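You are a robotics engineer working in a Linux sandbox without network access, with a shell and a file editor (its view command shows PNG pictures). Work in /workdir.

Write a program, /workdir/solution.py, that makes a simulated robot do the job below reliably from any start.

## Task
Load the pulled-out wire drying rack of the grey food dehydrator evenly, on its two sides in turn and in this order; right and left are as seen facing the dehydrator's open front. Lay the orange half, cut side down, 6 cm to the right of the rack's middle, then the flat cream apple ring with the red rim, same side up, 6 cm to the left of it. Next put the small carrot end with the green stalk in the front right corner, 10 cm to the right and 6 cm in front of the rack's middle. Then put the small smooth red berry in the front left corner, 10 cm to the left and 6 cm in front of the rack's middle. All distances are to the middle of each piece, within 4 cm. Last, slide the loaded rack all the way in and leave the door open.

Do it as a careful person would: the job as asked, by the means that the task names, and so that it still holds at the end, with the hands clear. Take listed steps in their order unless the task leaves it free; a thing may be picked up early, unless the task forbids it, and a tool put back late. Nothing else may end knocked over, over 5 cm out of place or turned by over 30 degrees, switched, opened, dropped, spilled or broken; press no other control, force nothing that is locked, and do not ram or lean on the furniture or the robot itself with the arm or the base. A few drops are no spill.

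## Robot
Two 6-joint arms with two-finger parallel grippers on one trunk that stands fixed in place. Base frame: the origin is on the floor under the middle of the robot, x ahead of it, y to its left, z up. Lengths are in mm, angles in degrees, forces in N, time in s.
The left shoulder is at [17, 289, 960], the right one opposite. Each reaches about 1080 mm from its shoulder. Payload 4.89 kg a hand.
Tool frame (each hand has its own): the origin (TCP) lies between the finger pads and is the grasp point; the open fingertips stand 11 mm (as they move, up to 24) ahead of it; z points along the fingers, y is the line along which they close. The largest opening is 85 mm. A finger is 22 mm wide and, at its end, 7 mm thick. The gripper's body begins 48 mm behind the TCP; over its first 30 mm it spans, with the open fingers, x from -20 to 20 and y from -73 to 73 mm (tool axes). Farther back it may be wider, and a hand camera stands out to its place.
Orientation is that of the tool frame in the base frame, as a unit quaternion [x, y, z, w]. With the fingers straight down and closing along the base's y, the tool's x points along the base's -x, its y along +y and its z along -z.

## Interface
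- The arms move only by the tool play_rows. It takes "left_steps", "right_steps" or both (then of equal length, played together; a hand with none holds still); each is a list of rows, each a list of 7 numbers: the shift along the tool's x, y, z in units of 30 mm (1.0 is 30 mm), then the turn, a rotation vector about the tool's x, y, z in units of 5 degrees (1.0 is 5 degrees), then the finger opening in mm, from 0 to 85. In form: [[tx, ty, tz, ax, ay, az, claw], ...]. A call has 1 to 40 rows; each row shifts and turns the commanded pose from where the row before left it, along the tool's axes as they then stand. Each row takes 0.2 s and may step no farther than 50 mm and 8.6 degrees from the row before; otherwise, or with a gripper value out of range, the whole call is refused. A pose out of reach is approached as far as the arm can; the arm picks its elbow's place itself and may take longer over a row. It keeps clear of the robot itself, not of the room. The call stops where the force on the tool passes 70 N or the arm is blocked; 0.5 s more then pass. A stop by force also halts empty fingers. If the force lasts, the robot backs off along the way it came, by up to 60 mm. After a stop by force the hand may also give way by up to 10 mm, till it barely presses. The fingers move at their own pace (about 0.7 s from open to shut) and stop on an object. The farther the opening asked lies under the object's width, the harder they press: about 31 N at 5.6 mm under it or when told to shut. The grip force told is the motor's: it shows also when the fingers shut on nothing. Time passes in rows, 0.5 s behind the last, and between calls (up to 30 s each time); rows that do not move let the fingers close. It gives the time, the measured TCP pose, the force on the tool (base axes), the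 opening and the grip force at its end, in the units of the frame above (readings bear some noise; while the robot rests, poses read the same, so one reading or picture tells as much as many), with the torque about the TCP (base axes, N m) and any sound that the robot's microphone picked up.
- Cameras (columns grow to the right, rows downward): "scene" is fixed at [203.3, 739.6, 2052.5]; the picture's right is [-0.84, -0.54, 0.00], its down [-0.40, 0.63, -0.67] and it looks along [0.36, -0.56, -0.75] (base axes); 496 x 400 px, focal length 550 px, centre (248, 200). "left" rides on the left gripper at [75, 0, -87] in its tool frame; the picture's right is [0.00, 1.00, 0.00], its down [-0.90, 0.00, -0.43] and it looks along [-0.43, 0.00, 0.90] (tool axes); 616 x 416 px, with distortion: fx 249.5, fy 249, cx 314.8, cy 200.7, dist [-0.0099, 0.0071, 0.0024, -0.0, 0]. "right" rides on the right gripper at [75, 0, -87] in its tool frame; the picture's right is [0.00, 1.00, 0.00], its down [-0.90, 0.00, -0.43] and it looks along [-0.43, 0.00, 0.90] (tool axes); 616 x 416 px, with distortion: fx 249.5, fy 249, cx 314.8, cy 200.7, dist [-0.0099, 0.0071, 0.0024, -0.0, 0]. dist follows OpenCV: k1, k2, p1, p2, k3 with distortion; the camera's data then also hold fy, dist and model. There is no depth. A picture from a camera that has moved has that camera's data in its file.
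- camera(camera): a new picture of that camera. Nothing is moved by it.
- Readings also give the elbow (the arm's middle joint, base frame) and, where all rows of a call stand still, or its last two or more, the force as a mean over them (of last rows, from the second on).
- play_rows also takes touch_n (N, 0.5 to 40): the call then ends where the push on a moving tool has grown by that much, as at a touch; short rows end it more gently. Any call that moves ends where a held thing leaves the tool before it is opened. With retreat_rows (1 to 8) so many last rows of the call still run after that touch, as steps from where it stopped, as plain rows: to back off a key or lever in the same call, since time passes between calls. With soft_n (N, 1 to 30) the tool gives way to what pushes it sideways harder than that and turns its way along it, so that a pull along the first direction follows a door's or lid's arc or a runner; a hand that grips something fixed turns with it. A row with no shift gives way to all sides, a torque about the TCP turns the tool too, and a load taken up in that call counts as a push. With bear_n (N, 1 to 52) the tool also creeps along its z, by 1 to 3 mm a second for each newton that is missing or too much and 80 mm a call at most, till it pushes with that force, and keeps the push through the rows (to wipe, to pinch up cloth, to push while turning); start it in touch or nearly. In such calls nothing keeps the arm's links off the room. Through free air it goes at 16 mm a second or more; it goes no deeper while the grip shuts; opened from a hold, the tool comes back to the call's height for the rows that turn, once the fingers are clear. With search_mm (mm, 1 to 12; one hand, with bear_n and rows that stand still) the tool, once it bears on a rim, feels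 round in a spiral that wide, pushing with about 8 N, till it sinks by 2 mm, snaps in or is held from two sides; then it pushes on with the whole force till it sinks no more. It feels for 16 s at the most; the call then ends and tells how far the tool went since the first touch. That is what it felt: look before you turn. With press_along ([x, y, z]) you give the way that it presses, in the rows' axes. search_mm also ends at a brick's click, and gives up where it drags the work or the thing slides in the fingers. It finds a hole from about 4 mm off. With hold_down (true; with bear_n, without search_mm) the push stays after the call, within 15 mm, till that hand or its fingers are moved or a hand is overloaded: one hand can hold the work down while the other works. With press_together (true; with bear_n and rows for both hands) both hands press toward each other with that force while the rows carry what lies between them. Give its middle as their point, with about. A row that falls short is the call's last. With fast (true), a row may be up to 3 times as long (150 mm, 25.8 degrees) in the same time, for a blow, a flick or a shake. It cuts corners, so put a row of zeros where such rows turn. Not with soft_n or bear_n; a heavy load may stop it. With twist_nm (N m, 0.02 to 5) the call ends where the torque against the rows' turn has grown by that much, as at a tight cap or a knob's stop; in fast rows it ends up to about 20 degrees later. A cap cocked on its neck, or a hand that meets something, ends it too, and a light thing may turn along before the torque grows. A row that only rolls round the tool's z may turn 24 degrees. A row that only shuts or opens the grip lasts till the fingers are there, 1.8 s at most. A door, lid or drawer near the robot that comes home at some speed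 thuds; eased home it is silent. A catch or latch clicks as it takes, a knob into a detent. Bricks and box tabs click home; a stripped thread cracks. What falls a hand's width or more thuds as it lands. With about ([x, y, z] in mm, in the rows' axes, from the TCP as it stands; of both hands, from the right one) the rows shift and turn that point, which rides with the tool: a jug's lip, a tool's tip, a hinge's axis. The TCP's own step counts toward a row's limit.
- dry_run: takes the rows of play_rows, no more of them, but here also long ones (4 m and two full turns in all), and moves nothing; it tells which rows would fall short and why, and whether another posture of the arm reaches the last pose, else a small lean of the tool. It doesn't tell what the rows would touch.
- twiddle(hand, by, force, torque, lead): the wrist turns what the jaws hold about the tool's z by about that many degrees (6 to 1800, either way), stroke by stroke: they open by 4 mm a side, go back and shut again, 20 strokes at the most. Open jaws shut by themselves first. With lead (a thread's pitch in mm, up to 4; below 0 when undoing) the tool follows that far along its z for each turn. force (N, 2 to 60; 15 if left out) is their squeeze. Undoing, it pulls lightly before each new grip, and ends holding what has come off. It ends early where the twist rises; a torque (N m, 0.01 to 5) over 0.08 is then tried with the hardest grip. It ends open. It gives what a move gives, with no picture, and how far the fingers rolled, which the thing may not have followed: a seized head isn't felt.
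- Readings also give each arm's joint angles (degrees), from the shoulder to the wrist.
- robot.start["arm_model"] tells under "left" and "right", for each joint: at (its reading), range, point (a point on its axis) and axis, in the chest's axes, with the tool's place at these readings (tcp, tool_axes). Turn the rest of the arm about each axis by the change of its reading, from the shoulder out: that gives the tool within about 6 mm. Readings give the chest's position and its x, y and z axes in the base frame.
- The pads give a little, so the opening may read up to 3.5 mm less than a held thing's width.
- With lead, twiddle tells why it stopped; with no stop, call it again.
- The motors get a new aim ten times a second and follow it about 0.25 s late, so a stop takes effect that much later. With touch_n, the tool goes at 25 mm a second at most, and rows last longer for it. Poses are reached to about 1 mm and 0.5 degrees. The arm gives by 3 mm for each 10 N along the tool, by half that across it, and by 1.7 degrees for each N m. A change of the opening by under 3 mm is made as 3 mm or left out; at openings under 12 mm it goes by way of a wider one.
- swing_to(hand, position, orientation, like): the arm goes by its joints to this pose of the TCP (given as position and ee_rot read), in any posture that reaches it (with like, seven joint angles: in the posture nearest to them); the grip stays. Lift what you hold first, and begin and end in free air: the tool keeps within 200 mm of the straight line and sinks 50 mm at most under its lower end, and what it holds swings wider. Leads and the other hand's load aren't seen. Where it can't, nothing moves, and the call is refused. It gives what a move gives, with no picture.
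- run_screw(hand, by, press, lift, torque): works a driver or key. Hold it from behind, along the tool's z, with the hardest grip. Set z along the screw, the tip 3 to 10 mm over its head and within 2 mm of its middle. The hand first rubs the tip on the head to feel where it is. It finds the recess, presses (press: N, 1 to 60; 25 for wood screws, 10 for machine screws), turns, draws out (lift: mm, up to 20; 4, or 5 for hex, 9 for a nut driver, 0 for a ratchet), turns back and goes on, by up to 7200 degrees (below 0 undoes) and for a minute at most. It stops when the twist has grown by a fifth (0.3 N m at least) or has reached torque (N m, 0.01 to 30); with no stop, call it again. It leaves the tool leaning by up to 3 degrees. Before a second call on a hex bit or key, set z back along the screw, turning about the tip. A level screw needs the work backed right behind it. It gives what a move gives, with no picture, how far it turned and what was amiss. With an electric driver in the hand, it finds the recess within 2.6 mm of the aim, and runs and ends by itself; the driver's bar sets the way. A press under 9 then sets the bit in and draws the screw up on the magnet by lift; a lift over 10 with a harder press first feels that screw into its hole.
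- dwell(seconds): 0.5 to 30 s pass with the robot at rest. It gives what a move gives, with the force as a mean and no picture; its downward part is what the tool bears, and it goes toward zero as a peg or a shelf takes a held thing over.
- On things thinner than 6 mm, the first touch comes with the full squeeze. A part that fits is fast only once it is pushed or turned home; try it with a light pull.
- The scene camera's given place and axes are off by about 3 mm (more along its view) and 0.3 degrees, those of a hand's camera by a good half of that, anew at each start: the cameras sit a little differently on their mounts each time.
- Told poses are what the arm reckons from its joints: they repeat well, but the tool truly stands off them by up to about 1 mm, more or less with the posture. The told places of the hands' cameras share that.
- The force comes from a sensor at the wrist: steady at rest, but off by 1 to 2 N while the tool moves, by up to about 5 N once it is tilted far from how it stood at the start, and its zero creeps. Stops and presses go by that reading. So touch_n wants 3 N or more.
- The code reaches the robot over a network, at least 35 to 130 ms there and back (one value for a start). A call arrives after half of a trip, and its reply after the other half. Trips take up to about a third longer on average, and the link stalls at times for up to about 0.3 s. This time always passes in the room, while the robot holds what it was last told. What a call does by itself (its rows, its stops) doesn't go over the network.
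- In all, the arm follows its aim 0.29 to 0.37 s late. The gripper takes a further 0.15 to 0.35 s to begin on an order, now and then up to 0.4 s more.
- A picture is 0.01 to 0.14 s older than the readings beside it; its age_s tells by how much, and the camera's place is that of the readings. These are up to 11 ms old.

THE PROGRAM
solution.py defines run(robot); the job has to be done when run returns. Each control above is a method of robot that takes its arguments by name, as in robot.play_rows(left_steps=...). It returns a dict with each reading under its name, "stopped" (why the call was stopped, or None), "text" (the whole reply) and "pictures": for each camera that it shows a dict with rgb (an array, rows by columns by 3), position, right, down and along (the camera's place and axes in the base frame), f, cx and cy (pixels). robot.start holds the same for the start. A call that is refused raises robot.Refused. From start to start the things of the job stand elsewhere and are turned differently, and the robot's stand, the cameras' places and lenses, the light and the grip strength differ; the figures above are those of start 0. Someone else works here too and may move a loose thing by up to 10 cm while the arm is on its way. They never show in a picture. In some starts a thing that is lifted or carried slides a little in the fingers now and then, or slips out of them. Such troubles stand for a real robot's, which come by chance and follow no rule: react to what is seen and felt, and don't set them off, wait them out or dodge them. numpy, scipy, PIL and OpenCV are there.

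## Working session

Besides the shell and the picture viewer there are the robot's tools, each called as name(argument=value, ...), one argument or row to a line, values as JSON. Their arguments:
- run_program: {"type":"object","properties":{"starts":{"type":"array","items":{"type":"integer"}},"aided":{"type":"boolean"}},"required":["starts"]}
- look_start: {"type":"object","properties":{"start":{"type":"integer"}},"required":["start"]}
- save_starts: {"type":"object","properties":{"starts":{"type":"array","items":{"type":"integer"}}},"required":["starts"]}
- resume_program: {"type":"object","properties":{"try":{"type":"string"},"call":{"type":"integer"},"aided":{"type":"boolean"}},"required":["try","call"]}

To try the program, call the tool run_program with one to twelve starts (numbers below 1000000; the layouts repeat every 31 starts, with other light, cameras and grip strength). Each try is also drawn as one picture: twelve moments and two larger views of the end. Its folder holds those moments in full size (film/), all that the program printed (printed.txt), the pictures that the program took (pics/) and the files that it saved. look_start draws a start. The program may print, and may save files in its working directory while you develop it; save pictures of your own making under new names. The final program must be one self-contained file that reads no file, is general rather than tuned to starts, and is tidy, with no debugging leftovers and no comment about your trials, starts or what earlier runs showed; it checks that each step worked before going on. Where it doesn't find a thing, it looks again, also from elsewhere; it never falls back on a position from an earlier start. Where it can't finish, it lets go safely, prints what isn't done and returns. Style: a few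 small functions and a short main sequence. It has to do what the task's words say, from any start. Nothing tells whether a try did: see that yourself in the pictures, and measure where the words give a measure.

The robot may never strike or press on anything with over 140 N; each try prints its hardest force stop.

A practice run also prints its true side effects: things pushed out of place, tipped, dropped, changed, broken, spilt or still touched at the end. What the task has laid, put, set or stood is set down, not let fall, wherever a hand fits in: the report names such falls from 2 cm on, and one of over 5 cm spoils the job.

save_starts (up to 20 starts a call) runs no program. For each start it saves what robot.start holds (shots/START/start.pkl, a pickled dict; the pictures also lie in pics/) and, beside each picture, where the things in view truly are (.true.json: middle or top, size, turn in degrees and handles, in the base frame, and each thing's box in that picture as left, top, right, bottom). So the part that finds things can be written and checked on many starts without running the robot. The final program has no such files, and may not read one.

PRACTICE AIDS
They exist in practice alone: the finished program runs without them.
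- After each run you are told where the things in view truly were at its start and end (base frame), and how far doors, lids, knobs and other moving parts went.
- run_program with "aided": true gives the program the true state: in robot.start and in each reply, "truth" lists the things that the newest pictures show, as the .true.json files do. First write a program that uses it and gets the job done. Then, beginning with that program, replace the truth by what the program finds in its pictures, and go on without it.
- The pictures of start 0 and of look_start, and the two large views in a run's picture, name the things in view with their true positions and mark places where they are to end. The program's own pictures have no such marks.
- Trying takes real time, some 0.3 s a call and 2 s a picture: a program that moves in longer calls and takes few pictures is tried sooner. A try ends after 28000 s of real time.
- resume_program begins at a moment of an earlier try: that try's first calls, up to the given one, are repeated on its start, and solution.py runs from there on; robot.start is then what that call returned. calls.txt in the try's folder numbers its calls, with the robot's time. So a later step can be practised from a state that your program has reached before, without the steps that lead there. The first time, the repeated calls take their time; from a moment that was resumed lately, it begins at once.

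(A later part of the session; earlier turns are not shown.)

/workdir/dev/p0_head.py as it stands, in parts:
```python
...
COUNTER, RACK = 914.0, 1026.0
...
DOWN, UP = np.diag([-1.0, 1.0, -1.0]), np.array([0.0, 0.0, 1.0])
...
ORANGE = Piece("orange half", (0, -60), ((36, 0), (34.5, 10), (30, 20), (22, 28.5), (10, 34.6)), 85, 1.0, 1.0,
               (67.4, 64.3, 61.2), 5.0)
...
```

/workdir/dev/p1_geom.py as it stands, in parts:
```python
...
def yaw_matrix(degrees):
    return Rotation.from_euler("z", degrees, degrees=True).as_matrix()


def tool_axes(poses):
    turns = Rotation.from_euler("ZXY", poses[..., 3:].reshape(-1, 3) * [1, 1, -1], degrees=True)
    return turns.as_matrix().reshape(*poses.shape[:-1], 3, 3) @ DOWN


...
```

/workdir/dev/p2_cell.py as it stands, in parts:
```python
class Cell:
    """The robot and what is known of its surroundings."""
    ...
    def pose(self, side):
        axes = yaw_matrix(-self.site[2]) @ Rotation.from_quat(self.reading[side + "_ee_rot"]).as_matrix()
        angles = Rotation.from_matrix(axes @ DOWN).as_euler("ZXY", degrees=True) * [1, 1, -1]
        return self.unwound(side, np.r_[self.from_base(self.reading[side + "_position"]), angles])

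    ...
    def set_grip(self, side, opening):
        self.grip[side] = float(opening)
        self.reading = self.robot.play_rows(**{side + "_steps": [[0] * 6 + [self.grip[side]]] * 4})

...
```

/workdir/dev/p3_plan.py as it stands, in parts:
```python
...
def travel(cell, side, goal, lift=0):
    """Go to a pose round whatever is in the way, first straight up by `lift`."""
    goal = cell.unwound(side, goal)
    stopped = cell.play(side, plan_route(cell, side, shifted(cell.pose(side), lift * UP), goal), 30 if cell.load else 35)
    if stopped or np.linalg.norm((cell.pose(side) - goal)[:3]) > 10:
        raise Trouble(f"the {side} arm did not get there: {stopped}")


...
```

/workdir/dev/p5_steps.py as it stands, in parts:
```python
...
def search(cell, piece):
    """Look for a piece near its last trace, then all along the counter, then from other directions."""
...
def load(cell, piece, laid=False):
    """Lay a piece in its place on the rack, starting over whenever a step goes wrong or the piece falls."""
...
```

View /workdir/runs/027_start21/film.png

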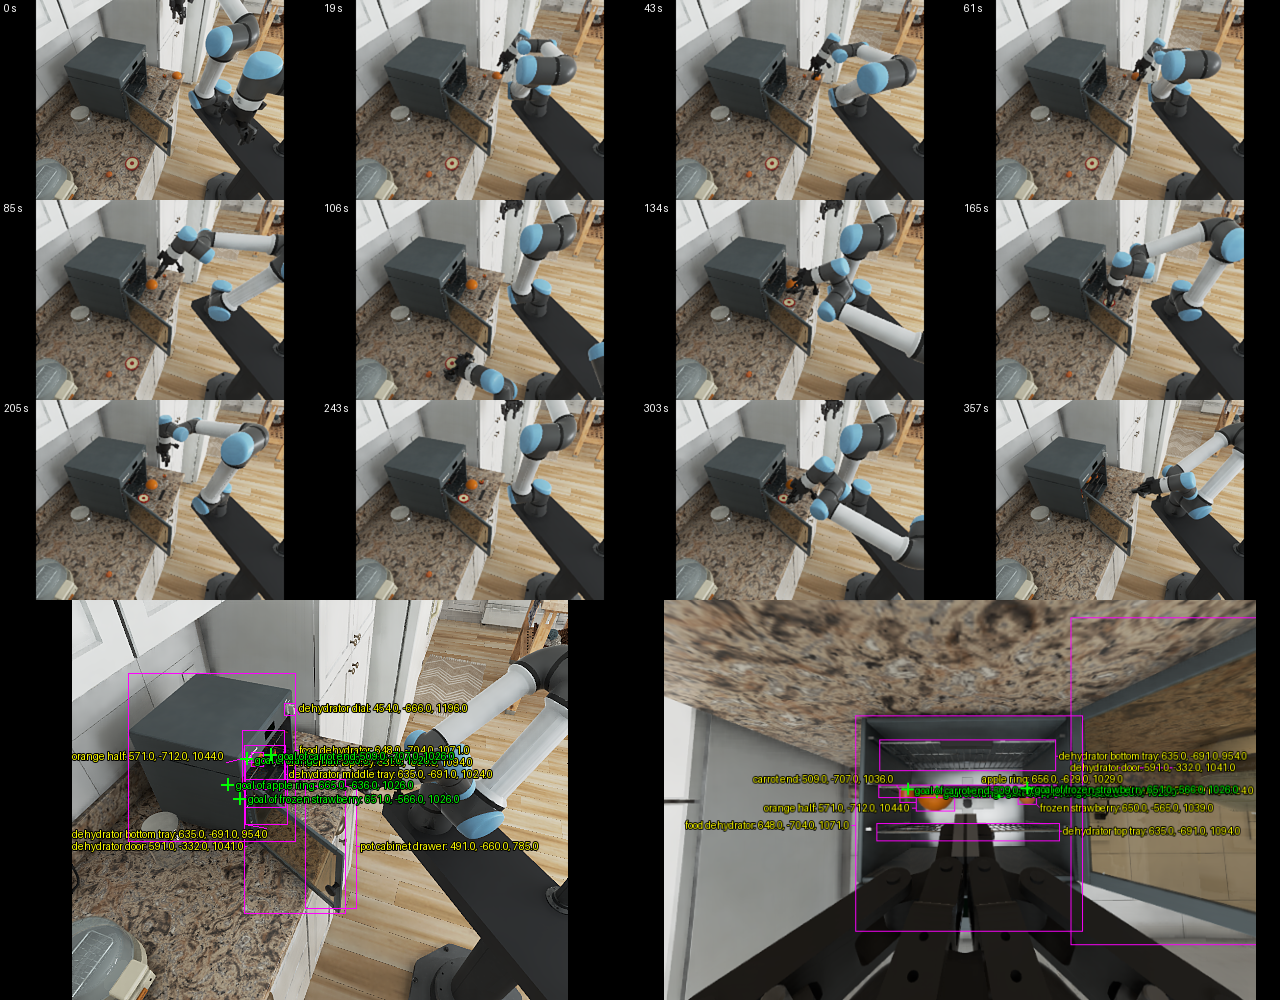

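```bash
cd /workdir/runs; sed -n 100,125p 027_start1/log.txt | grep -v "true \(car\|berry\|orange\)" | cut -c1-200; python - <<'E'
import re,glob,os
for f in sorted(glob.glob('/workdir/runs/*/log.txt'))+sorted(glob.glob('/workdir/runs/0[01]*/printed.txt')):
    seq=[];out=[]
    for l in open(f):
        m=re.search(r'grip load/take (\w) \[(.*?)\] F \[(.*?)\] grip ([\d.]+) ([\d.]+) ([\d.]+)',l)
        if m:
            p=[float(x) for x in m[2].split()]
            if float(m[4])>50: seq.append((p,float(m[4]),float(m[5]),float(m[6]),m[3].split(',')[2]))
        elif 'set_' not in l and seq:
            p=seq[0][0]
            if p[1]>0: print(os.path.basename(os.path.dirname(f)),'z%.0f yaw%.0f tilt%.0f'%(p[2],p[3],p[5]),' | '.join('%.1f>%.1f %.1fN z%s'%s[1:] for s in seq))
            seq=[]
E
```

```text
 131.2 cpu  14 grip load/take r [ -15.8 -357.1  940.9   14.7   -0.3    5. ] F [1.1, 0.1, -0.6] grip 25.5 27.5 4.4 
 138.0 cpu  17 play put/travel r [ -60.1 -100.8 1081.6   30.3    0.     5.1] F [0.8, -0.6, -1.3] grip 25.5 27.5 4.6 
 139.5 cpu  17 play load/put r [ -60.7  -99.3 1062.2   29.8    0.2    5. ] F [0.9, -0.4, -0.3] grip 25.5 27.5 4.4 
 142.1 cpu  17 play load/put r [ -59.7 -100.3 1052.2   29.8    0.2    5. ] F [0.4, 0.2, -0.2] grip 25.5 27.5 4.5 stopped in row 10 (right hand): TOUCH
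 143.1 cpu  17 grip holds/<genex r [ -59.6 -100.3 1052.3   29.8    0.2    5.1] F [0.3, 0.2, -0.9] grip 25.5 27.5 5.2 
 144.2 cpu  17 grip holds/<genex r [ -59.6 -100.3 1052.3   29.8    0.2    5.1] F [0.3, 0.0, -1.1] grip 25.5 27.5 4.4 
 146.2 cpu  17 set_ load/put r [ -59.6 -100.3 1052.3   29.8    0.2    5.1] F [0.4, 0.2, -0.6] grip 56.0 56.5 0.1 
 148.9 cpu  17 play put/move r [ -66.6 -103.5 1156.3   30.4   -0.3    5. ] F [0.8, -0.4, -1.3] grip 56.0 56.5 0.1 
       picture 11 right look/put/load/run
          true apple ring [ -11.   60. 1029.] tilt 0
 154.6 cpu  18 play use_arm/travel r [-391.2 -641.1 1280.   -41.4   -0.    -0.1] F [0.9, -0.1, -0.3] grip 56.0 56.5 0.1 
 156.6 cpu  18 set_ take/reach_ l [-332.9  635.6 1282.6   26.4    0.2    0.3] F [0.6, 0.1, 0.3] grip 56.0 56.5 0.1 
 160.3 cpu  18 play reach_fo/travel l [  15.2  583.9 1041.5   -5.    -0.    20.1] F [0.3, 0.4, 1.2] grip 56.0 56.5 0.0 
       picture 12 left look/reach_for/take/load
          true apple ring [ -11.   60. 1029.] tilt 0
 163.4 cpu  19 play reach_fo/move l [ 34.  583.1 989.7  -5.   -0.   20.1] F [0.3, 0.5, 1.3] grip 56.0 56.5 0.1 
       picture 13 left look/reach_for/take/load
          true apple ring [ -11.   60. 1029.] tilt 0
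019_start1 z934 yaw-60 tilt15 68.0>68.5 0.0N z 0.2 | 67.0>67.2 0.0N z 0.2 | 66.0>66.8 1.2N z 0.6 | 65.0>65.9 1.4N z 0.2 | 64.0>65.1 3.3N z 1.9
019_start18 z934 yaw-20 tilt20 68.0>68.4 0.3N z 0.6 | 67.0>67.7 0.0N z 0.2 | 66.0>66.2 0.2N z 0.3 | 65.0>65.5 0.5N z -0.1 | 64.0>65.2 0.4N z 0.1 | 63.0>64.1 1.5N z 0.1 | 62.0>63.4 3.5N z 1.1
019_start21 z933 yaw-20 tilt55 68.0>68.4 0.0N z 0.2 | 67.0>67.1 0.0N z 0.3 | 66.0>66.4 0.2N z 0.3 | 65.0>65.5 0.7N z 0.5 | 64.0>64.4 0.0N z 0.9 | 63.0>64.1 1.0N z 1.1 | 62.0>62.8 2.8N z 1.6 | 61.0>61.9 5.1N z 3.3
019_start7 z933 yaw20 tilt15 68.0>68.5 0.0N z 0.1 | 67.0>67.3 0.5N z 0.3 | 66.0>66.7 1.2N z 0.5 | 65.0>66.0 3.2N z 0.8
025_start11 z934 yaw35 tilt15 67.4>67.6 0.8N z 0.0 | 64.3>65.7 5.1N z 1.2
025_start12 z934 yaw-5 tilt15 67.4>67.7 0.3N z 0.5 | 64.3>65.6 5.4N z 2.5
025_start17 z933 yaw-20 tilt20 67.4>67.3 0.0N z -1.7 | 64.3>64.8 1.4N z 0.4 | 61.2>63.3 5.7N z 0.1
025_start18 z935 yaw-20 tilt20 67.4>67.3 0.0N z -0.1 | 64.3>64.8 0.3N z 0.3 | 61.2>63.4 4.1N z 2.7
025_start21 z933 yaw-20 tilt55 67.4>67.1 0.1N z 0.2 | 64.3>64.8 2.2N z 0.7 | 61.2>61.9 1.2N z 0.3 | 58.1>59.6 8.0N z 2.0
025_start29 z934 yaw-20 tilt15 67.4>67.7 0.3N z -0.5 | 64.3>66.1 3.9N z -0.2 | 61.2>64.4 10.5N z 2.1
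025_start29 z935 yaw-10 tilt15 67.4>68.0 0.0N z -0.6 | 64.3>65.2 3.6N z 0.6 | 61.2>64.1 9.5N z 2.6
027_start1 z935 yaw-40 tilt15 67.4>67.2 0.2N z 0.2 | 64.3>65.5 3.0N z 2.0 | 61.2>64.5 6.9N z 4.1
027_start18 z935 yaw-20 tilt20 67.4>67.3 0.0N z 0.1 | 64.3>64.8 0.6N z 0.5 | 61.2>63.4 3.3N z 1.0 | 58.1>61.6 8.2N z 2.9
027_start2 z934 yaw-90 tilt15 67.4>67.6 0.2N z 0.2 | 64.3>66.0 4.8N z 1.3
027_start21 z933 yaw-20 tilt55 67.4>67.1 0.0N z -0.1 | 64.3>64.8 1.6N z 0.4 | 61.2>61.6 3.0N z 0.4 | 58.1>59.9 8.5N z 1.4
027_start21 z1046 yaw15 tilt15 67.4>67.1 0.0N z -0.6 | 64.3>64.4 0.4N z 1.0 | 61.2>61.6 2.7N z 1.8 | 58.1>59.9 6.2N z 0.2
027_start29 z934 yaw-20 tilt15 67.4>67.7 0.5N z -0.6 | 64.3>66.1 4.0N z 1.2
027_start3 z933 yaw-10 tilt15 67.4>67.6 0.5N z -0.6 | 64.3>66.0 4.0N z 0.5
027_start4 z934 yaw20 tilt20 67.4>67.5 0.0N z -1.1 | 64.3>66.0 3.0N z 0.8 | 61.2>64.5 8.0N z 1.9
027_start7 z934 yaw30 tilt15 67.4>67.6 0.6N z 0.3 | 64.3>66.0 3.3N z 2.0 | 61.2>64.5 9.5N z 2.9
```

```bash
cd /workdir/runs; ls; ls 027_start21 | head -40; cat /workdir/dev/dent.py; python -c "
import json
for t in json.load(open('/workdir/shots/21/pics/000_scene.true.json'))['things']:
    if 'ring' in t['name']: print(t)"
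```

```text
003_start0
004_start0
005_start0
006_start0
007_start0
008_start0
009_start1
009_start21
009_start5
009_start9
010_start9
011_start9
012_start5
013_start5
014_start5
015_start5
016_start1
017_start5
018_start1
019_start1
019_start18
019_start21
019_start7
020_start21
021_start21
022_start21
023_start21
024_start21
025_start11
025_start12
025_start17
025_start18
025_start21
025_start29
026_start24
027_start1
027_start18
027_start2
027_start21
027_start29
027_start3
027_start4
027_start7
calls.txt
film
film.png
log.txt
p001.pkl
p002.pkl
p003.pkl
p004.pkl
p005.pkl
p006.pkl
p007.pkl
p008.pkl
p009.pkl
p010.pkl
p011.pkl
p012.pkl
p013.pkl
p014.pkl
p015.pkl
p016.pkl
p017.pkl
p018.pkl
p019.pkl
p020.pkl
p021.pkl
p022.pkl
pics
printed.txt
solution.py
import pickle,sys,numpy as np,cv2
ims=[]
for tag,p in pickle.load(open(sys.argv[1],'rb')):
    im=p['rgb'][::-1,::-1][110:260,230:380].astype(np.float32)
    big=cv2.resize(im,None,fx=4,fy=4,interpolation=cv2.INTER_CUBIC)
    m=((big[...,0]-big[...,2])/(big.sum(-1)+20)>float(sys.argv[2])).astype(np.uint8)
    m=cv2.morphologyEx(m,cv2.MORPH_OPEN,np.ones((9,9),np.uint8))
    c=max(cv2.findContours(m,0,1)[0],key=cv2.contourArea); c=cv2.convexHull(c); x,y,w,h=cv2.boundingRect(c)
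    print(tag,'w',w/4,'h',h/4,'cx',(x+w/2)/4,'area',cv2.contourArea(c)/16)
    b=big.clip(0,255).astype(np.uint8)[...,::-1].copy(); cv2.drawContours(b,[c],-1,(0,255,0),1); ims.append(cv2.resize(b,None,fx=.45,fy=.45,interpolation=cv2.INTER_AREA))
cv2.imwrite('/workdir/tmp/a.png',np.hstack(ims))
{'name': 'apple ring', 'centre': [715.0, -234.0, 917.0], 'size': [68.0, 65.0, 6.0], 'yaw': 36.0, 'tilt': 0, 'foot_top_z': [914.0, 920.0], 'box': [178, 313, 207, 342]}
```

```bash
cd /workdir/runs; python - <<'E'
import pickle,glob,os,numpy as np
np.set_printoptions(suppress=True,precision=0)
for d in sorted(glob.glob('019_*')+glob.glob('025_*')+glob.glob('027_*')+glob.glob('009_*')):
    last={}
    for f in sorted(glob.glob(d+'/p*.pkl')):
        q=pickle.load(open(f,'rb')); s=q['true_site'] if q.get('true_site') is not None else q['site']; a=np.radians(s[2]); R=np.array([[np.cos(a),np.sin(a),0],[-np.sin(a),np.cos(a),0],[0,0,1]])
        for t in q['truth'] or []:
            if t['name'] in('orange half','apple ring','carrot end','frozen strawberry'):
                c=R@(np.array(t['centre'])-[s[0],s[1],0])
                if t['name'] in last:
                    c0,f0,y0,t0=last[t['name']]
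                    if np.linalg.norm(c-c0)>6 and abs(c[2]-c0[2])<5: print(d,t['name'],c0,'->',c,'dist %.0f'%np.linalg.norm(c-c0),'yaw',y0,t['yaw'],f0,os.path.basename(f),'t %.0f..%.0f'%(t0,q['reading']['t']),q['tag'][:22])
                last[t['name']]=c,os.path.basename(f),t['yaw'],q['reading']['t']
E
ls 027_start1/film; cat 027_start1/calls.txt | sed -n 78,115p | cut -c1-160
```

```text
009_start1 orange half [ 143. -260.  932.] -> [ 132. -266.  932.] dist 13 yaw -90.0 -90.0 p005.pkl p006.pkl t 18..46 look/search/load/run
009_start1 orange half [ -83.  -86. 1139.] -> [ -45.  -41. 1140.] dist 59 yaw -89.0 -88.0 p013.pkl p014.pkl t 109..110 look/put/load/run
009_start1 orange half [ -12.  -60. 1044.] -> [ 158.  -60. 1044.] dist 170 yaw -89.0 -89.0 p031.pkl p032.pkl t 273..293 look/slide_in/run/<mod
009_start1 apple ring [ -12.   61. 1029.] -> [ 158.   61. 1029.] dist 170 yaw 123.0 123.0 p031.pkl p032.pkl t 273..293 look/slide_in/run/<mod
009_start1 carrot end [ -60.  -99. 1036.] -> [ 110. -100. 1036.] dist 170 yaw 170.0 170.0 p031.pkl p032.pkl t 273..293 look/slide_in/run/<mod
009_start1 frozen strawberry [ -61.  101. 1039.] -> [ 109.  101. 1039.] dist 170 yaw 76.0 76.0 p031.pkl p032.pkl t 273..293 look/slide_in/run/<mod
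009_start21 orange half [ -98. -329.  932.] -> [-122. -344.  932.] dist 28 yaw 138.0 135.0 p005.pkl p006.pkl t 18..48 look/search/load/run
009_start5 orange half [  -9.  -60. 1044.] -> [ 161.  -60. 1044.] dist 170 yaw -90.0 -90.0 p024.pkl p025.pkl t 226..247 look/slide_in/run/<mod
009_start5 apple ring [ -12.   60. 1029.] -> [ 158.   60. 1029.] dist 170 yaw -100.0 -100.0 p024.pkl p025.pkl t 226..247 look/slide_in/run/<mod
009_start5 carrot end [ -59. -100. 1036.] -> [ 111. -100. 1036.] dist 170 yaw -77.0 -77.0 p024.pkl p025.pkl t 226..247 look/slide_in/run/<mod
009_start5 frozen strawberry [ -60.   98. 1039.] -> [ 110.   98. 1039.] dist 170 yaw -158.0 -158.0 p024.pkl p025.pkl t 226..247 look/slide_in/run/<mod
009_start9 orange half [ -12.  -60. 1044.] -> [ 158.  -60. 1044.] dist 170 yaw 148.0 148.0 p024.pkl p025.pkl t 219..239 look/slide_in/run/<mod
009_start9 apple ring [ -11.   60. 1029.] -> [ 159.   60. 1029.] dist 170 yaw 164.0 164.0 p024.pkl p025.pkl t 219..239 look/slide_in/run/<mod
009_start9 carrot end [ -60.  -99. 1036.] -> [ 110.  -99. 1036.] dist 170 yaw 114.0 114.0 p024.pkl p025.pkl t 219..239 look/slide_in/run/<mod
009_start9 frozen strawberry [ -60.  101. 1039.] -> [ 110.  100. 1039.] dist 170 yaw 104.0 104.0 p024.pkl p025.pkl t 219..239 look/slide_in/run/<mod
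019_start1 orange half [ -11.  -61. 1044.] -> [ 159.  -61. 1044.] dist 170 yaw -119.0 -119.0 p015.pkl p016.pkl t 237..264 look/slide_in/run/run
019_start1 apple ring [ -11.   60. 1029.] -> [ 159.   60. 1029.] dist 170 yaw 133.0 133.0 p015.pkl p016.pkl t 237..264 look/slide_in/run/run
019_start1 carrot end [ -59. -100. 1036.] -> [ 111. -100. 1036.] dist 170 yaw 129.0 129.0 p015.pkl p016.pkl t 237..264 look/slide_in/run/run
019_start1 frozen strawberry [ -60.  100. 1039.] -> [ 110.  100. 1039.] dist 170 yaw 65.0 65.0 p015.pkl p016.pkl t 237..264 look/slide_in/run/run
019_start18 orange half [ 227. -260.  932.] -> [ 197. -255.  932.] dist 30 yaw -90.0 -84.0 p016.pkl p017.pkl t 123..158 look/search/load/run
019_start18 orange half [ -11.  -60. 1044.] -> [ 159.  -60. 1044.] dist 170 yaw -114.0 -114.0 p030.pkl p031.pkl t 428..456 look/slide_in/run/run
019_start18 apple ring [   1.   60. 1029.] -> [ 171.   60. 1029.] dist 170 yaw -71.0 -71.0 p030.pkl p031.pkl t 428..456 look/slide_in/run/run
019_start18 carrot end [ -60. -101. 1036.] -> [ 110. -101. 1036.] dist 170 yaw 32.0 32.0 p030.pkl p031.pkl t 428..456 look/slide_in/run/run
019_start18 frozen strawberry [ -59.   99. 1039.] -> [ 111.   99. 1039.] dist 170 yaw 61.0 61.0 p030.pkl p031.pkl t 428..456 look/slide_in/run/run
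019_start21 orange half [ -11.  -59. 1044.] -> [ 158.  -59. 1044.] dist 170 yaw 108.0 108.0 p015.pkl p016.pkl t 258..286 look/slide_in/run/run
019_start21 apple ring [ -10.   61. 1029.] -> [ 160.   61. 1029.] dist 170 yaw 56.0 56.0 p015.pkl p016.pkl t 258..286 look/slide_in/run/run
019_start21 carrot end [ -60. -100. 1036.] -> [ 110. -100. 1036.] dist 170 yaw -83.0 -83.0 p015.pkl p016.pkl t 258..286 look/slide_in/run/run
019_start21 frozen strawberry [ -60.  100. 1039.] -> [ 110.  100. 1039.] dist 170 yaw 108.0 108.0 p015.pkl p016.pkl t 258..286 look/slide_in/run/run
019_start7 orange half [ 207. -260.  932.] -> [ 166. -273.  932.] dist 43 yaw -90.0 -90.0 p004.pkl p005.pkl t 16..40 look/search/load/run
019_start7 orange half [ -11.  -61. 1044.] -> [ 159.  -61. 1044.] dist 170 yaw -120.0 -120.0 p018.pkl p019.pkl t 256..283 look/slide_in/run/run
019_start7 apple ring [  -1.   60. 1029.] -> [ 169.   60. 1029.] dist 170 yaw 83.0 83.0 p018.pkl p019.pkl t 256..283 look/slide_in/run/run
019_start7 carrot end [ -60. -100. 1036.] -> [ 110. -100. 1036.] dist 170 yaw -21.0 -21.0 p018.pkl p019.pkl t 256..283 look/slide_in/run/run
019_start7 frozen strawberry [ -61.   99. 1039.] -> [ 109.   99. 1039.] dist 170 yaw 171.0 171.0 p018.pkl p019.pkl t 256..283 look/slide_in/run/run
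025_start11 orange half [ -10.  -59. 1044.] -> [ 160.  -59. 1044.] dist 170 yaw -110.0 -110.0 p015.pkl p016.pkl t 239..268 look/slide_in/run/run
025_start11 apple ring [ -12.   59. 1029.] -> [ 158.   59. 1029.] dist 170 yaw -173.0 -173.0 p015.pkl p016.pkl t 239..268 look/slide_in/run/run
025_start11 carrot end [ -60.  -99. 1036.] -> [ 110.  -99. 1036.] dist 170 yaw 55.0 55.0 p015.pkl p016.pkl t 239..268 look/slide_in/run/run
025_start11 frozen strawberry [ -60.  101. 1039.] -> [ 110.  101. 1039.] dist 170 yaw -27.0 -27.0 p015.pkl p016.pkl t 239..268 look/slide_in/run/run
025_start12 apple ring [154. 380. 917.] -> [ 93. 362. 917.] dist 64 yaw -90.0 -90.0 p006.pkl p007.pkl t 92..95 look/reach_for/take/lo
025_start12 orange half [ -11.  -60. 1044.] -> [ 159.  -60. 1044.] dist 170 yaw -115.0 -115.0 p017.pkl p018.pkl t 275..303 look/slide_in/run/run
025_start12 apple ring [ -12.   60. 1029.] -> [ 158.   60. 1029.] dist 170 yaw -105.0 -105.0 p017.pkl p018.pkl t 275..303 look/slide_in/run/run
025_start12 carrot end [ -59. -100. 1036.] -> [ 111. -100. 1036.] dist 170 yaw -162.0 -162.0 p017.pkl p018.pkl t 275..303 look/slide_in/run/run
025_start12 frozen strawberry [ -60.  100. 1039.] -> [ 110.  100. 1039.] dist 170 yaw -130.0 -130.0 p017.pkl p018.pkl t 275..303 look/slide_in/run/run
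025_start17 orange half [ -12.  -60. 1044.] -> [ 158.  -60. 1044.] dist 170 yaw -110.0 -110.0 p015.pkl p016.pkl t 258..286 look/slide_in/run/run
025_start17 apple ring [   0.   61. 1029.] -> [ 170.   61. 1029.] dist 170 yaw -51.0 -51.0 p015.pkl p016.pkl t 258..286 look/slide_in/run/run
025_start17 carrot end [ -60. -102. 1036.] -> [ 110. -102. 1036.] dist 170 yaw 42.0 42.0 p015.pkl p016.pkl t 258..286 look/slide_in/run/run
025_start17 frozen strawberry [ -60.  101. 1039.] -> [ 110.  101. 1039.] dist 170 yaw 85.0 85.0 p015.pkl p016.pkl t 258..286 look/slide_in/run/run
025_start18 orange half [ 227. -260.  932.] -> [  26. -254.  932.] dist 201 yaw -90.0 -78.0 p004.pkl p005.pkl t 27..57 look/search/load/run
025_start21 orange half [ -11.  -59. 1044.] -> [ 158.  -59. 1044.] dist 170 yaw 108.0 108.0 p015.pkl p016.pkl t 231..258 look/slide_in/run/run
025_start21 apple ring [ -11.   60. 1029.] -> [ 159.   60. 1029.] dist 170 yaw 56.0 56.0 p015.pkl p016.pkl t 231..258 look/slide_in/run/run
025_start21 carrot end [ -60. -100. 1036.] -> [ 110. -100. 1036.] dist 170 yaw -81.0 -81.0 p015.pkl p016.pkl t 231..258 look/slide_in/run/run
025_start21 frozen strawberry [ -61.  100. 1039.] -> [ 110.  100. 1039.] dist 170 yaw 100.0 100.0 p015.pkl p016.pkl t 231..258 look/slide_in/run/run
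025_start29 orange half [ 203. -260.  932.] -> [ 104. -302.  932.] dist 108 yaw -90.0 -103.0 p004.pkl p005.pkl t 26..58 look/search/load/run
025_start29 apple ring [  6. 387. 917.] -> [ 36. 380. 917.] dist 31 yaw -104.0 -110.0 p010.pkl p011.pkl t 113..142 look/search/load/run
025_start29 orange half [ -12.  -60. 1044.] -> [ 158.  -60. 1044.] dist 170 yaw -72.0 -72.0 p021.pkl p022.pkl t 306..335 look/slide_in/run/run
025_start29 apple ring [ -13.   60. 1029.] -> [ 157.   60. 1029.] dist 170 yaw -125.0 -125.0 p021.pkl p022.pkl t 306..335 look/slide_in/run/run
025_start29 carrot end [ -60. -100. 1036.] -> [ 110. -100. 1036.] dist 170 yaw 125.0 125.0 p021.pkl p022.pkl t 306..335 look/slide_in/run/run
025_start29 frozen strawberry [ -61.   98. 1039.] -> [ 109.   98. 1039.] dist 170 yaw -167.0 -167.0 p021.pkl p022.pkl t 306..335 look/slide_in/run/run
027_start1 apple ring [ -11.   60. 1029.] -> [  75.   27. 1029.] dist 92 yaw 104.0 104.0 p013.pkl p014.pkl t 163..226 look/put/load/run
027_start18 orange half [ -12.  -59. 1044.] -> [ 158.  -60. 1044.] dist 170 yaw -60.0 -60.0 p015.pkl p016.pkl t 255..284 look/slide_in/run/run
027_start18 apple ring [   1.   61. 1029.] -> [ 171.   61. 1029.] dist 170 yaw -51.0 -51.0 p015.pkl p016.pkl t 255..284 look/slide_in/run/run
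027_start18 carrot end [ -60. -100. 1036.] -> [ 110. -100. 1036.] dist 170 yaw -39.0 -39.0 p015.pkl p016.pkl t 255..284 look/slide_in/run/run
027_start18 frozen strawberry [ -60.  111. 1038.] -> [ 110.  111. 1038.] dist 170 yaw 115.0 115.0 p015.pkl p016.pkl t 255..284 look/slide_in/run/run
027_start2 orange half [ -12.  -59. 1044.] -> [ 158.  -59. 1044.] dist 170 yaw -116.0 -116.0 p015.pkl p016.pkl t 235..263 look/slide_in/run/run
027_start2 apple ring [ -11.   60. 1029.] -> [ 159.   60. 1029.] dist 170 yaw -115.0 -115.0 p015.pkl p016.pkl t 235..263 look/slide_in/run/run
027_start2 carrot end [ -61. -101. 1036.] -> [ 109. -101. 1036.] dist 170 yaw -150.0 -150.0 p015.pkl p016.pkl t 235..263 look/slide_in/run/run
027_start2 frozen strawberry [ -61.   99. 1039.] -> [ 109.   99. 1039.] dist 170 yaw -176.0 -176.0 p015.pkl p016.pkl t 235..263 look/slide_in/run/run
027_start21 orange half [ -98. -329.  932.] -> [ -95. -315.  932.] dist 14 yaw 138.0 144.0 p004.pkl p005.pkl t 19..46 look/search/load/run
027_start21 apple ring [ -51.   79. 1029.] -> [ -11.   59. 1029.] dist 44 yaw 65.0 30.0 p013.pkl p014.pkl t 158..194 look/put/load/run
027_start21 orange half [ -13.  -59. 1044.] -> [ 157.  -59. 1044.] dist 170 yaw 115.0 115.0 p021.pkl p022.pkl t 328..357 look/slide_in/run/run
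027_start21 apple ring [ -11.   59. 1029.] -> [ 158.   59. 1029.] dist 170 yaw 30.0 30.0 p021.pkl p022.pkl t 328..357 look/slide_in/run/run
027_start21 carrot end [ -61. -100. 1036.] -> [ 110. -100. 1036.] dist 170 yaw -154.0 -154.0 p021.pkl p022.pkl t 328..357 look/slide_in/run/run
027_start21 frozen strawberry [ -61.  100. 1039.] -> [ 109.  100. 1039.] dist 170 yaw 106.0 106.0 p021.pkl p022.pkl t 328..357 look/slide_in/run/run
027_start29 orange half [ 203. -260.  932.] -> [ 171. -328.  932.] dist 75 yaw -90.0 -89.0 p003.pkl p004.pkl t 27..30 look/reach_for/take/lo
027_start29 orange half [ -12.  -60. 1044.] -> [ 159.  -60. 1044.] dist 171 yaw -59.0 -59.0 p017.pkl p018.pkl t 266..294 look/slide_in/run/run
027_start29 apple ring [ -12.   60. 1029.] -> [ 158.   60. 1029.] dist 170 yaw -103.0 -103.0 p017.pkl p018.pkl t 266..294 look/slide_in/run/run
027_start29 carrot end [ -60. -100. 1036.] -> [ 110. -100. 1036.] dist 170 yaw 109.0 109.0 p017.pkl p018.pkl t 266..294 look/slide_in/run/run
027_start29 frozen strawberry [ -58.  107. 1038.] -> [ 112.  107. 1038.] dist 170 yaw -97.0 -97.0 p017.pkl p018.pkl t 266..294 look/slide_in/run/run
027_start3 orange half [ -12.  -60. 1044.] -> [ 158.  -60. 1044.] dist 170 yaw 153.0 153.0 p015.pkl p016.pkl t 229..257 look/slide_in/run/run
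027_start3 apple ring [ -13.   59. 1029.] -> [ 157.   59. 1029.] dist 170 yaw 87.0 87.0 p015.pkl p016.pkl t 229..257 look/slide_in/run/run
027_start3 carrot end [ -60. -100. 1036.] -> [ 110. -100. 1036.] dist 170 yaw 6.0 6.0 p015.pkl p016.pkl t 229..257 look/slide_in/run/run
027_start3 frozen strawberry [ -60.  100. 1039.] -> [ 110.  100. 1039.] dist 170 yaw -61.0 -61.0 p015.pkl p016.pkl t 229..257 look/slide_in/run/run
027_start4 orange half [ -11.  -61. 1044.] -> [ 159.  -61. 1044.] dist 170 yaw 117.0 117.0 p015.pkl p016.pkl t 228..256 look/slide_in/run/run
027_start4 apple ring [   1.   60. 1029.] -> [ 171.   60. 1029.] dist 170 yaw 81.0 81.0 p015.pkl p016.pkl t 228..256 look/slide_in/run/run
027_start4 carrot end [ -60. -100. 1036.] -> [ 110. -100. 1036.] dist 170 yaw 94.0 94.0 p015.pkl p016.pkl t 228..256 look/slide_in/run/run
027_start4 frozen strawberry [ -60.  100. 1039.] -> [ 110.  100. 1039.] dist 170 yaw -65.0 -65.0 p015.pkl p016.pkl t 228..256 look/slide_in/run/run
027_start7 orange half [ -11.  -60. 1044.] -> [ 159.  -60. 1044.] dist 170 yaw -90.0 -90.0 p015.pkl p016.pkl t 229..257 look/slide_in/run/run
027_start7 apple ring [ -11.   60. 1029.] -> [ 159.   60. 1029.] dist 170 yaw 76.0 76.0 p015.pkl p016.pkl t 229..257 look/slide_in/run/run
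027_start7 carrot end [ -60. -100. 1036.] -> [ 110. -100. 1036.] dist 170 yaw -89.0 -89.0 p015.pkl p016.pkl t 229..257 look/slide_in/run/run
027_start7 frozen strawberry [ -59.  100. 1039.] -> [ 111.  100. 1039.] dist 170 yaw -84.0 -84.0 p015.pkl p016.pkl t 229..257 look/slide_in/run/run
00_0s.png
01_17s.png
02_38s.png
03_54s.png
04_74s.png
05_107s.png
06_128s.png
07_155s.png
08_183s.png
09_205s.png
10_249s.png
11_294s.png
78 163.5 s camera
79 165.8 s play_rows
80 167.4 s play_rows
81 170.0 s play_rows
82 171.1 s play_rows
83 172.9 s play_rows
84 174.0 s dwell
85 175.4 s play_rows
86 176.9 s play_rows
87 178.0 s dwell
88 179.4 s play_rows
89 180.9 s play_rows
90 181.9 s dwell
91 183.4 s play_rows
92 184.8 s play_rows
93 185.9 s dwell
94 187.3 s play_rows
95 188.8 s play_rows
96 189.8 s dwell
97 191.3 s play_rows
98 192.7 s play_rows
99 193.8 s dwell
100 195.2 s play_rows
101 196.7 s play_rows
102 197.8 s dwell
103 199.2 s play_rows
104 200.7 s play_rows
105 201.7 s dwell
106 203.2 s play_rows
107 204.6 s play_rows
108 205.7 s dwell
109 215.4 s play_rows
110 217.1 s play_rows
111 219.7 s play_rows
112 220.7 s dwell
113 221.8 s dwell
114 223.8 s play_rows
115 226.5 s play_rows
```

```bash
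cd /workdir/runs/027_start1; python - <<'E'
import cv2,numpy as np
ims=[cv2.imread('film/'+f) for f in ('07_155s.png','08_183s.png','09_205s.png','10_249s.png')]
print(ims[0].shape)
cv2.imwrite('/workdir/tmp/a.png',np.vstack([np.hstack(ims[:2]),np.hstack(ims[2:])]))
E
```

```text
(400, 640, 3)
```

View /workdir/tmp/a.png

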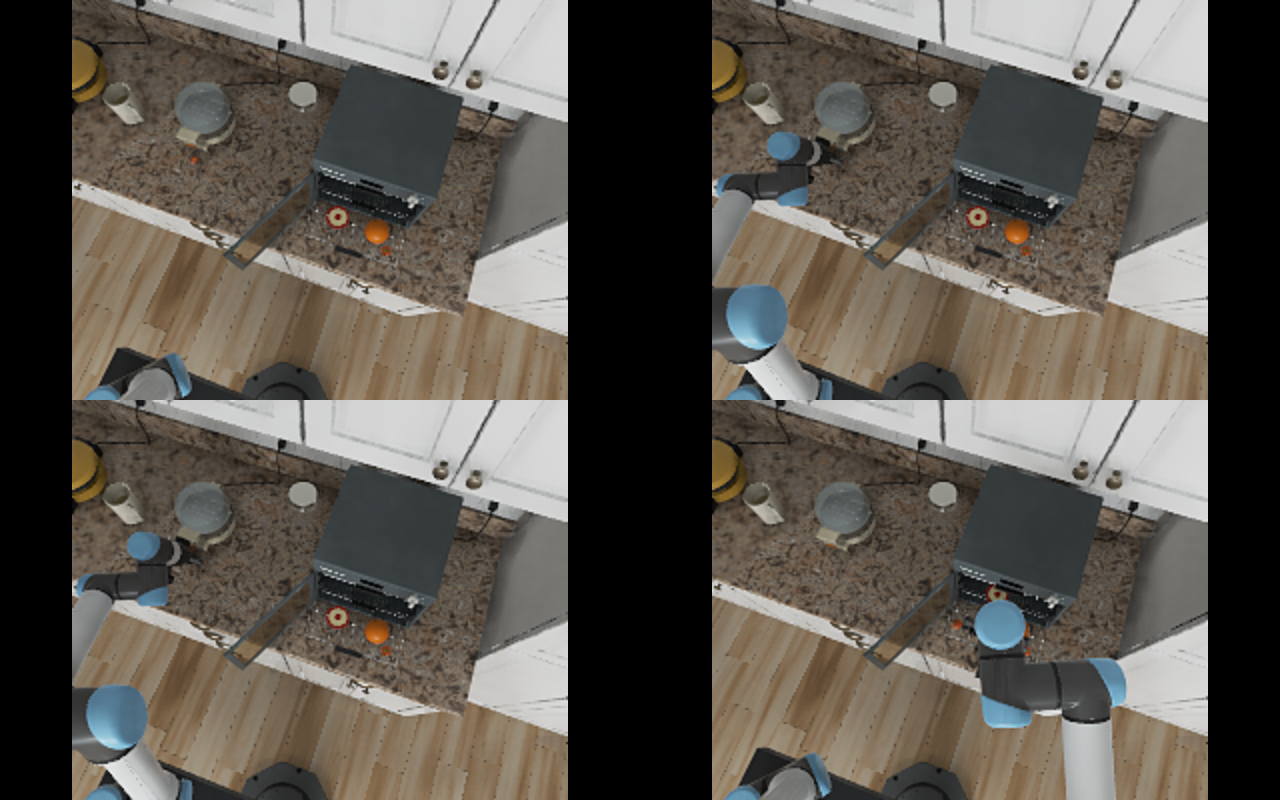

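```bash
cd /workdir; sed -n 50,66p runs/027_start21/calls.txt; cp solution.py tmp/sol_aided.py; cat > solution.py <<'E'
def run(robot):
    r = robot.start
    print(r["t"], r["left_position"], r["left_opening"], r["left_gripper_force"])
    r = robot.play_rows(left_steps=[[0, 0, 0, 0, 0, 0, 85]] * 5)
    r = robot.play_rows(left_steps=[[0, 0, -0.5, 0, 0, 0, 85]] * 4)
E
```

```text
50 96.5 s camera
51 99.6 s play_rows
52 99.7 s camera
53 102.0 s play_rows
54 103.8 s play_rows
55 106.0 s play_rows
56 107.0 s play_rows
57 109.2 s play_rows
58 110.2 s dwell
59 111.8 s play_rows
60 113.0 s dwell
61 115.2 s play_rows
62 116.2 s dwell
63 118.0 s play_rows
64 119.0 s dwell
65 127.3 s play_rows
66 128.3 s dwell
```

resume_program(
  try="027_start21",
  call=64,
)

```text
start 21: the program ran to its end; ended at 123 s after 2 calls; force stops 0; side effects: none; picture: runs/028_start21/film.png
truly, at the start (base frame, mm): orange half middle [200.0, -722.0, 932.0], turned 138.0 degrees; dehydrator middle rack top [502.0, -559.0, 1026.0], turned -135.0 degrees; apple ring middle [715.0, -234.0, 917.0], turned 36.0 degrees; carrot end middle [282.0, -757.0, 924.0], turned -154.0 degrees; frozen strawberry middle [827.0, -225.0, 927.0], turned 105.0 degrees; dehydrator middle tray middle [515.0, -571.0, 1024.0], slid to 170.0 (shut 0.0, open 170.0); dehydrator dial middle [454.0, -666.0, 1196.0], turned to 0.0 degrees (shut 0.0, open 180.0); upper pantry left door middle [115.0, -1043.0, 1597.0], turned to 0.0 degrees (shut 0.0, open 92.0); dehydrator door middle [591.0, -332.0, 1041.0], turned to 115.0 degrees (shut 0.0, open 115.0)
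truly, at the end (base frame, mm): orange half middle [451.0, -592.0, 1044.0], turned 115.0 degrees; dehydrator middle rack top [502.0, -559.0, 1026.0], turned -135.0 degrees; apple ring middle [716.0, -236.0, 917.0], turned 36.0 degrees; carrot end middle [282.0, -757.0, 924.0], turned -154.0 degrees; frozen strawberry middle [827.0, -225.0, 927.0], turned 105.0 degrees; dehydrator middle tray middle [515.0, -571.0, 1024.0], slid to 170.0 (shut 0.0, open 170.0); dehydrator door middle [591.0, -332.0, 1041.0], turned to 115.0 degrees (shut 0.0, open 115.0); gadget cabinet top drawer middle [921.0, -242.0, 785.0], slid to 0.0 (shut 0.0, open 400.0); egg cooker button middle [994.0, -190.0, 940.0], slid to -0.0 (shut 0.0, open 3.0); egg cooker lid middle [1055.0, -263.0, 1027.0], turned to -0.0 degrees (shut 0.0, open 100.0); upper pantry left door middle [115.0, -1043.0, 1597.0], turned to 0.0 degrees (shut 0.0, open 92.0); egg cooker middle [1068.0, -276.0, 952.0], turned -135.0 degrees; wide-mouth jar middle [869.0, -545.0, 975.0], turned -135.0 degrees; lid middle [869.0, -545.0, 1033.0], turned -135.0 degrees; dehydrator dial middle [454.0, -666.0, 1196.0], turned to 0.0 degrees (shut 0.0, open 180.0); gadget cabinet upper middle drawer middle [915.0, -236.0, 615.0], slid to 0.0 (shut 0.0, open 400.0)
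truly, parts that move: dehydrator middle tray slides from 0 (shut) to 170 (open) mm: 170 at the start, 170 to 170 on the way, 170 at the end; dehydrator dial turns from 0 (shut) to 180 (open) degrees: 0 at the start, 0 to 0 on the way, 0 at the end; upper pantry left door turns from 0 (shut) to 92 (open) degrees: 0 at the start, 0 to 0 on the way, 0 at the end; dehydrator door turns from 0 (shut) to 115 (open) degrees: 115 at the start, 115 to 115 on the way, 115 at the end; dehydrator top tray slides from 0 (shut) to 170 (open) mm: 0 at the start, 0 to 0 on the way, 0 at the end; pot cabinet drawer slides from 0 (shut) to 384 (open) mm: 0 at the start, 0 to 0 on the way, 0 at the end; dehydrator bottom tray slides from 0 (shut) to 170 (open) mm: 0 at the start, 0 to 0 on the way, 0 at the end; egg cooker button slides from 0 (shut) to 3 (open) mm: -0 at the start, -0 to -0 on the way, -0 at the end
119.0 [711.5, -227.3, 933.9] 59.9 9.0
```

resume_program(
  try="027_start21",
  call=66,
)

```text
start 21: the program ran to its end; ended at 133 s after 2 calls; force stops 0; side effects: apple ring was let fall 3 cm into its place; picture: runs/029_start21/film.png
truly, at the start (base frame, mm): orange half middle [200.0, -722.0, 932.0], turned 138.0 degrees; dehydrator middle rack top [502.0, -559.0, 1026.0], turned -135.0 degrees; apple ring middle [715.0, -234.0, 917.0], turned 36.0 degrees; carrot end middle [282.0, -757.0, 924.0], turned -154.0 degrees; frozen strawberry middle [827.0, -225.0, 927.0], turned 105.0 degrees; dehydrator middle tray middle [515.0, -571.0, 1024.0], slid to 170.0 (shut 0.0, open 170.0); dehydrator dial middle [454.0, -666.0, 1196.0], turned to 0.0 degrees (shut 0.0, open 180.0); upper pantry left door middle [115.0, -1043.0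, 1597.0], turned to 0.0 degrees (shut 0.0, open 92.0); dehydrator door middle [591.0, -332.0, 1041.0], turned to 115.0 degrees (shut 0.0, open 115.0)
truly, at the end (base frame, mm): orange half middle [451.0, -592.0, 1044.0], turned 115.0 degrees; dehydrator middle rack top [502.0, -559.0, 1026.0], turned -135.0 degrees; apple ring middle [537.0, -511.0, 1029.0], turned 59.0 degrees; carrot end middle [282.0, -757.0, 924.0], turned -154.0 degrees; frozen strawberry middle [827.0, -225.0, 927.0], turned 105.0 degrees; dehydrator middle tray middle [515.0, -571.0, 1024.0], slid to 170.0 (shut 0.0, open 170.0); dehydrator door middle [591.0, -332.0, 1041.0], turned to 115.0 degrees (shut 0.0, open 115.0); dehydrator dial middle [454.0, -666.0, 1196.0], turned to 0.0 degrees (shut 0.0, open 180.0); dehydrator top tray middle [635.0, -691.0, 1094.0], slid to 0.0 (shut 0.0, open 170.0); food dehydrator middle [648.0, -704.0, 1071.0], turned -135.0 degrees; dehydrator bottom tray middle [635.0, -691.0, 954.0], slid to 0.0 (shut 0.0, open 170.0); pot cabinet drawer middle [491.0, -660.0, 785.0], slid to 0.0 (shut 0.0, open 384.0); lid middle [869.0, -545.0, 1033.0], turned -135.0 degrees; upper pantry left door middle [115.0, -1043.0, 1597.0], turned to 0.0 degrees (shut 0.0, open 92.0); wide-mouth jar middle [869.0, -545.0, 975.0], turned -135.0 degrees
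truly, parts that move: dehydrator middle tray slides from 0 (shut) to 170 (open) mm: 170 at the start, 170 to 170 on the way, 170 at the end; dehydrator dial turns from 0 (shut) to 180 (open) degrees: 0 at the start, 0 to 0 on the way, 0 at the end; upper pantry left door turns from 0 (shut) to 92 (open) degrees: 0 at the start, 0 to 0 on the way, 0 at the end; dehydrator door turns from 0 (shut) to 115 (open) degrees: 115 at the start, 115 to 115 on the way, 115 at the end; gadget cabinet top drawer slides from 0 (shut) to 400 (open) mm: 0 at the start, 0 to 0 on the way, 0 at the end; egg cooker button slides from 0 (shut) to 3 (open) mm: -0 at the start, -0 to -0 on the way, -0 at the end; egg cooker lid turns from 0 (shut) to 100 (open) degrees: -0 at the start, -0 to -0 on the way, -0 at the end; gadget cabinet upper middle drawer slides from 0 (shut) to 400 (open) mm: 0 at the start, 0 to 0 on the way, 0 at the end
128.8 [530.7, -503.7, 1072.9] 59.9 8.9
```

```bash
cd /workdir/dev; cat > x_exp.py <<'E'

def run(robot):
    cell = Cell(robot); cell.site=np.array([502.,-559.,-45.]); cell.busy='left'; cell.grip['left']=58.1
    p=cell.pose('left'); print(p)
    cell.places[ORANGE]=np.array([-12,-60,RACK])
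    foot=np.array([-79,380,COUNTER]); rim = foot + 12 * UP + 21 * yaw_matrix(range(0, 360, 60))[:, :, 0]
    cell.load = [(*middle, 12) for middle in (rim - p[:3]) @ tool_axes(p)]
    try: travel(cell,'left',np.array([-55,75,1175,0,0,55.]),lift=25)
    except Trouble as e: print(e)
    print(cell.pose('left'),cell.reading['left_gripper_force'])
    cell.set_grip('left',85); print(cell.reading['text'][-200:])
    robot.dwell(seconds=2)
E
cat p0_head.py p1_geom.py p2_cell.py p3_plan.py x_exp.py > ../solution.py; grep -n "thud" ../runs/*/log.txt ../runs/0[01]*/printed.txt | cut -c1-170
```

```text
../runs/019_start7/log.txt:215: 280.1 cpu   9 play run/slide_ r [  37.8    0.9 1036.1    0.3   -0.    60.5] F [-1.7, 0.2, -2.0] grip 0.0 0.0 23.9 stopped in row 24 (right
../runs/025_start18/log.txt:35:  46.3 cpu   2 grip holds/<genex r [ -13.5 -255.2 1044.5 -132.2   -0.1  -49.8] F [-0.8, 1.0, 1.2] grip 64.3 64.1 0.1  heard: thud, thud
../runs/025_start29/log.txt:104: 134.5 cpu   6 play put/travel l [  17.7  354.3 1126.3  -34.7    0.3   11. ] F [-0.9, -0.3, -1.1] grip 61.2 59.9 0.1 stopped in row 7 (lef
../runs/027_start21/log.txt:102: 127.3 cpu  14 play put/travel l [ -38.5   68.2 1117.6    1.1    0.1   54.4] F [0.3, 0.6, 0.4] grip 58.1 58.3 0.0 stopped in row 24 (left 
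../runs/009_start1/printed.txt:71:  75.7 cpu   3 play put/travel r [ -53.5  -76.3 1142.1   19.8    0.    25.4] F [1.6, -0.4, -1.6] grip 64.0 64.0 0.0 stopped in row 17 (r
```

resume_program(
  try="027_start21",
  call=64,
)

```text
start 21: the program ran to its end; ended at 133 s after 3 calls; force stops 0; side effects: apple ring was dropped, not set down; apple ring was let fall 13 cm into its place; picture: runs/030_start21/film.png
truly, at the start (base frame, mm): orange half middle [200.0, -722.0, 932.0], turned 138.0 degrees; dehydrator middle rack top [502.0, -559.0, 1026.0], turned -135.0 degrees; apple ring middle [715.0, -234.0, 917.0], turned 36.0 degrees; carrot end middle [282.0, -757.0, 924.0], turned -154.0 degrees; frozen strawberry middle [827.0, -225.0, 927.0], turned 105.0 degrees; dehydrator middle tray middle [515.0, -571.0, 1024.0], slid to 170.0 (shut 0.0, open 170.0); dehydrator dial middle [454.0, -666.0, 1196.0], turned to 0.0 degrees (shut 0.0, open 180.0); upper pantry left door middle [115.0, -1043.0, 1597.0], turned to 0.0 degrees (shut 0.0, open 92.0); dehydrator door middle [591.0, -332.0, 1041.0], turned to 115.0 degrees (shut 0.0, open 115.0)
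truly, at the end (base frame, mm): orange half middle [451.0, -592.0, 1044.0], turned 115.0 degrees; dehydrator middle rack top [502.0, -559.0, 1026.0], turned -135.0 degrees; apple ring middle [522.0, -475.0, 1029.0], turned 41.0 degrees; carrot end middle [282.0, -757.0, 924.0], turned -154.0 degrees; frozen strawberry middle [827.0, -225.0, 927.0], turned 105.0 degrees; dehydrator middle tray middle [515.0, -571.0, 1024.0], slid to 170.0 (shut 0.0, open 170.0); dehydrator door middle [591.0, -332.0, 1041.0], turned to 115.0 degrees (shut 0.0, open 115.0); dehydrator dial middle [454.0, -666.0, 1196.0], turned to 0.0 degrees (shut 0.0, open 180.0); dehydrator top tray middle [635.0, -691.0, 1094.0], slid to 0.0 (shut 0.0, open 170.0); food dehydrator middle [648.0, -704.0, 1071.0], turned -135.0 degrees; dehydrator bottom tray middle [635.0, -691.0, 954.0], slid to 0.0 (shut 0.0, open 170.0); lid middle [869.0, -545.0, 1033.0], turned -135.0 degrees; upper pantry left door middle [115.0, -1043.0, 1597.0], turned to 0.0 degrees (shut 0.0, open 92.0); wide-mouth jar middle [869.0, -545.0, 975.0], turned -135.0 degrees; pot cabinet drawer middle [491.0, -660.0, 785.0], slid to 0.0 (shut 0.0, open 384.0)
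truly, parts that move: dehydrator middle tray slides from 0 (shut) to 170 (open) mm: 170 at the start, 170 to 170 on the way, 170 at the end; dehydrator dial turns from 0 (shut) to 180 (open) degrees: 0 at the start, 0 to 0 on the way, 0 at the end; upper pantry left door turns from 0 (shut) to 92 (open) degrees: 0 at the start, 0 to 0 on the way, 0 at the end; dehydrator door turns from 0 (shut) to 115 (open) degrees: 115 at the start, 115 to 115 on the way, 115 at the end; gadget cabinet top drawer slides from 0 (shut) to 400 (open) mm: 0 at the start, 0 to 0 on the way, 0 at the end; egg cooker button slides from 0 (shut) to 3 (open) mm: -0 at the start, -0 to -0 on the way, -0 at the end; egg cooker lid turns from 0 (shut) to 100 (open) degrees: -0 at the start, -0 to -0 on the way, -0 at the end; gadget cabinet upper middle drawer slides from 0 (shut) to 400 (open) mm: 0 at the start, 0 to 0 on the way, 0 at the end
[-8.64084487e+01  3.82686190e+02  9.33900000e+02 -1.96798598e+01
 -4.78963077e-02  5.51620885e+01]
[-5.50129076e+01  7.42462120e+01  1.17500000e+03 -2.10507392e-01
  9.41679477e-02  5.50903498e+01] 8.4
ow: [93.1, -337.0, 1376.0]
left joints allow a turn about the tool's z of: [180.0, -160.0]
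chest position: [0.0, 0.1, 959.9]
chest axes: [[1.0, 0.0, 0.0], [0.0, 1.0, 0.0], [0.0, 0.0, 1.0]]
heard: thud
```

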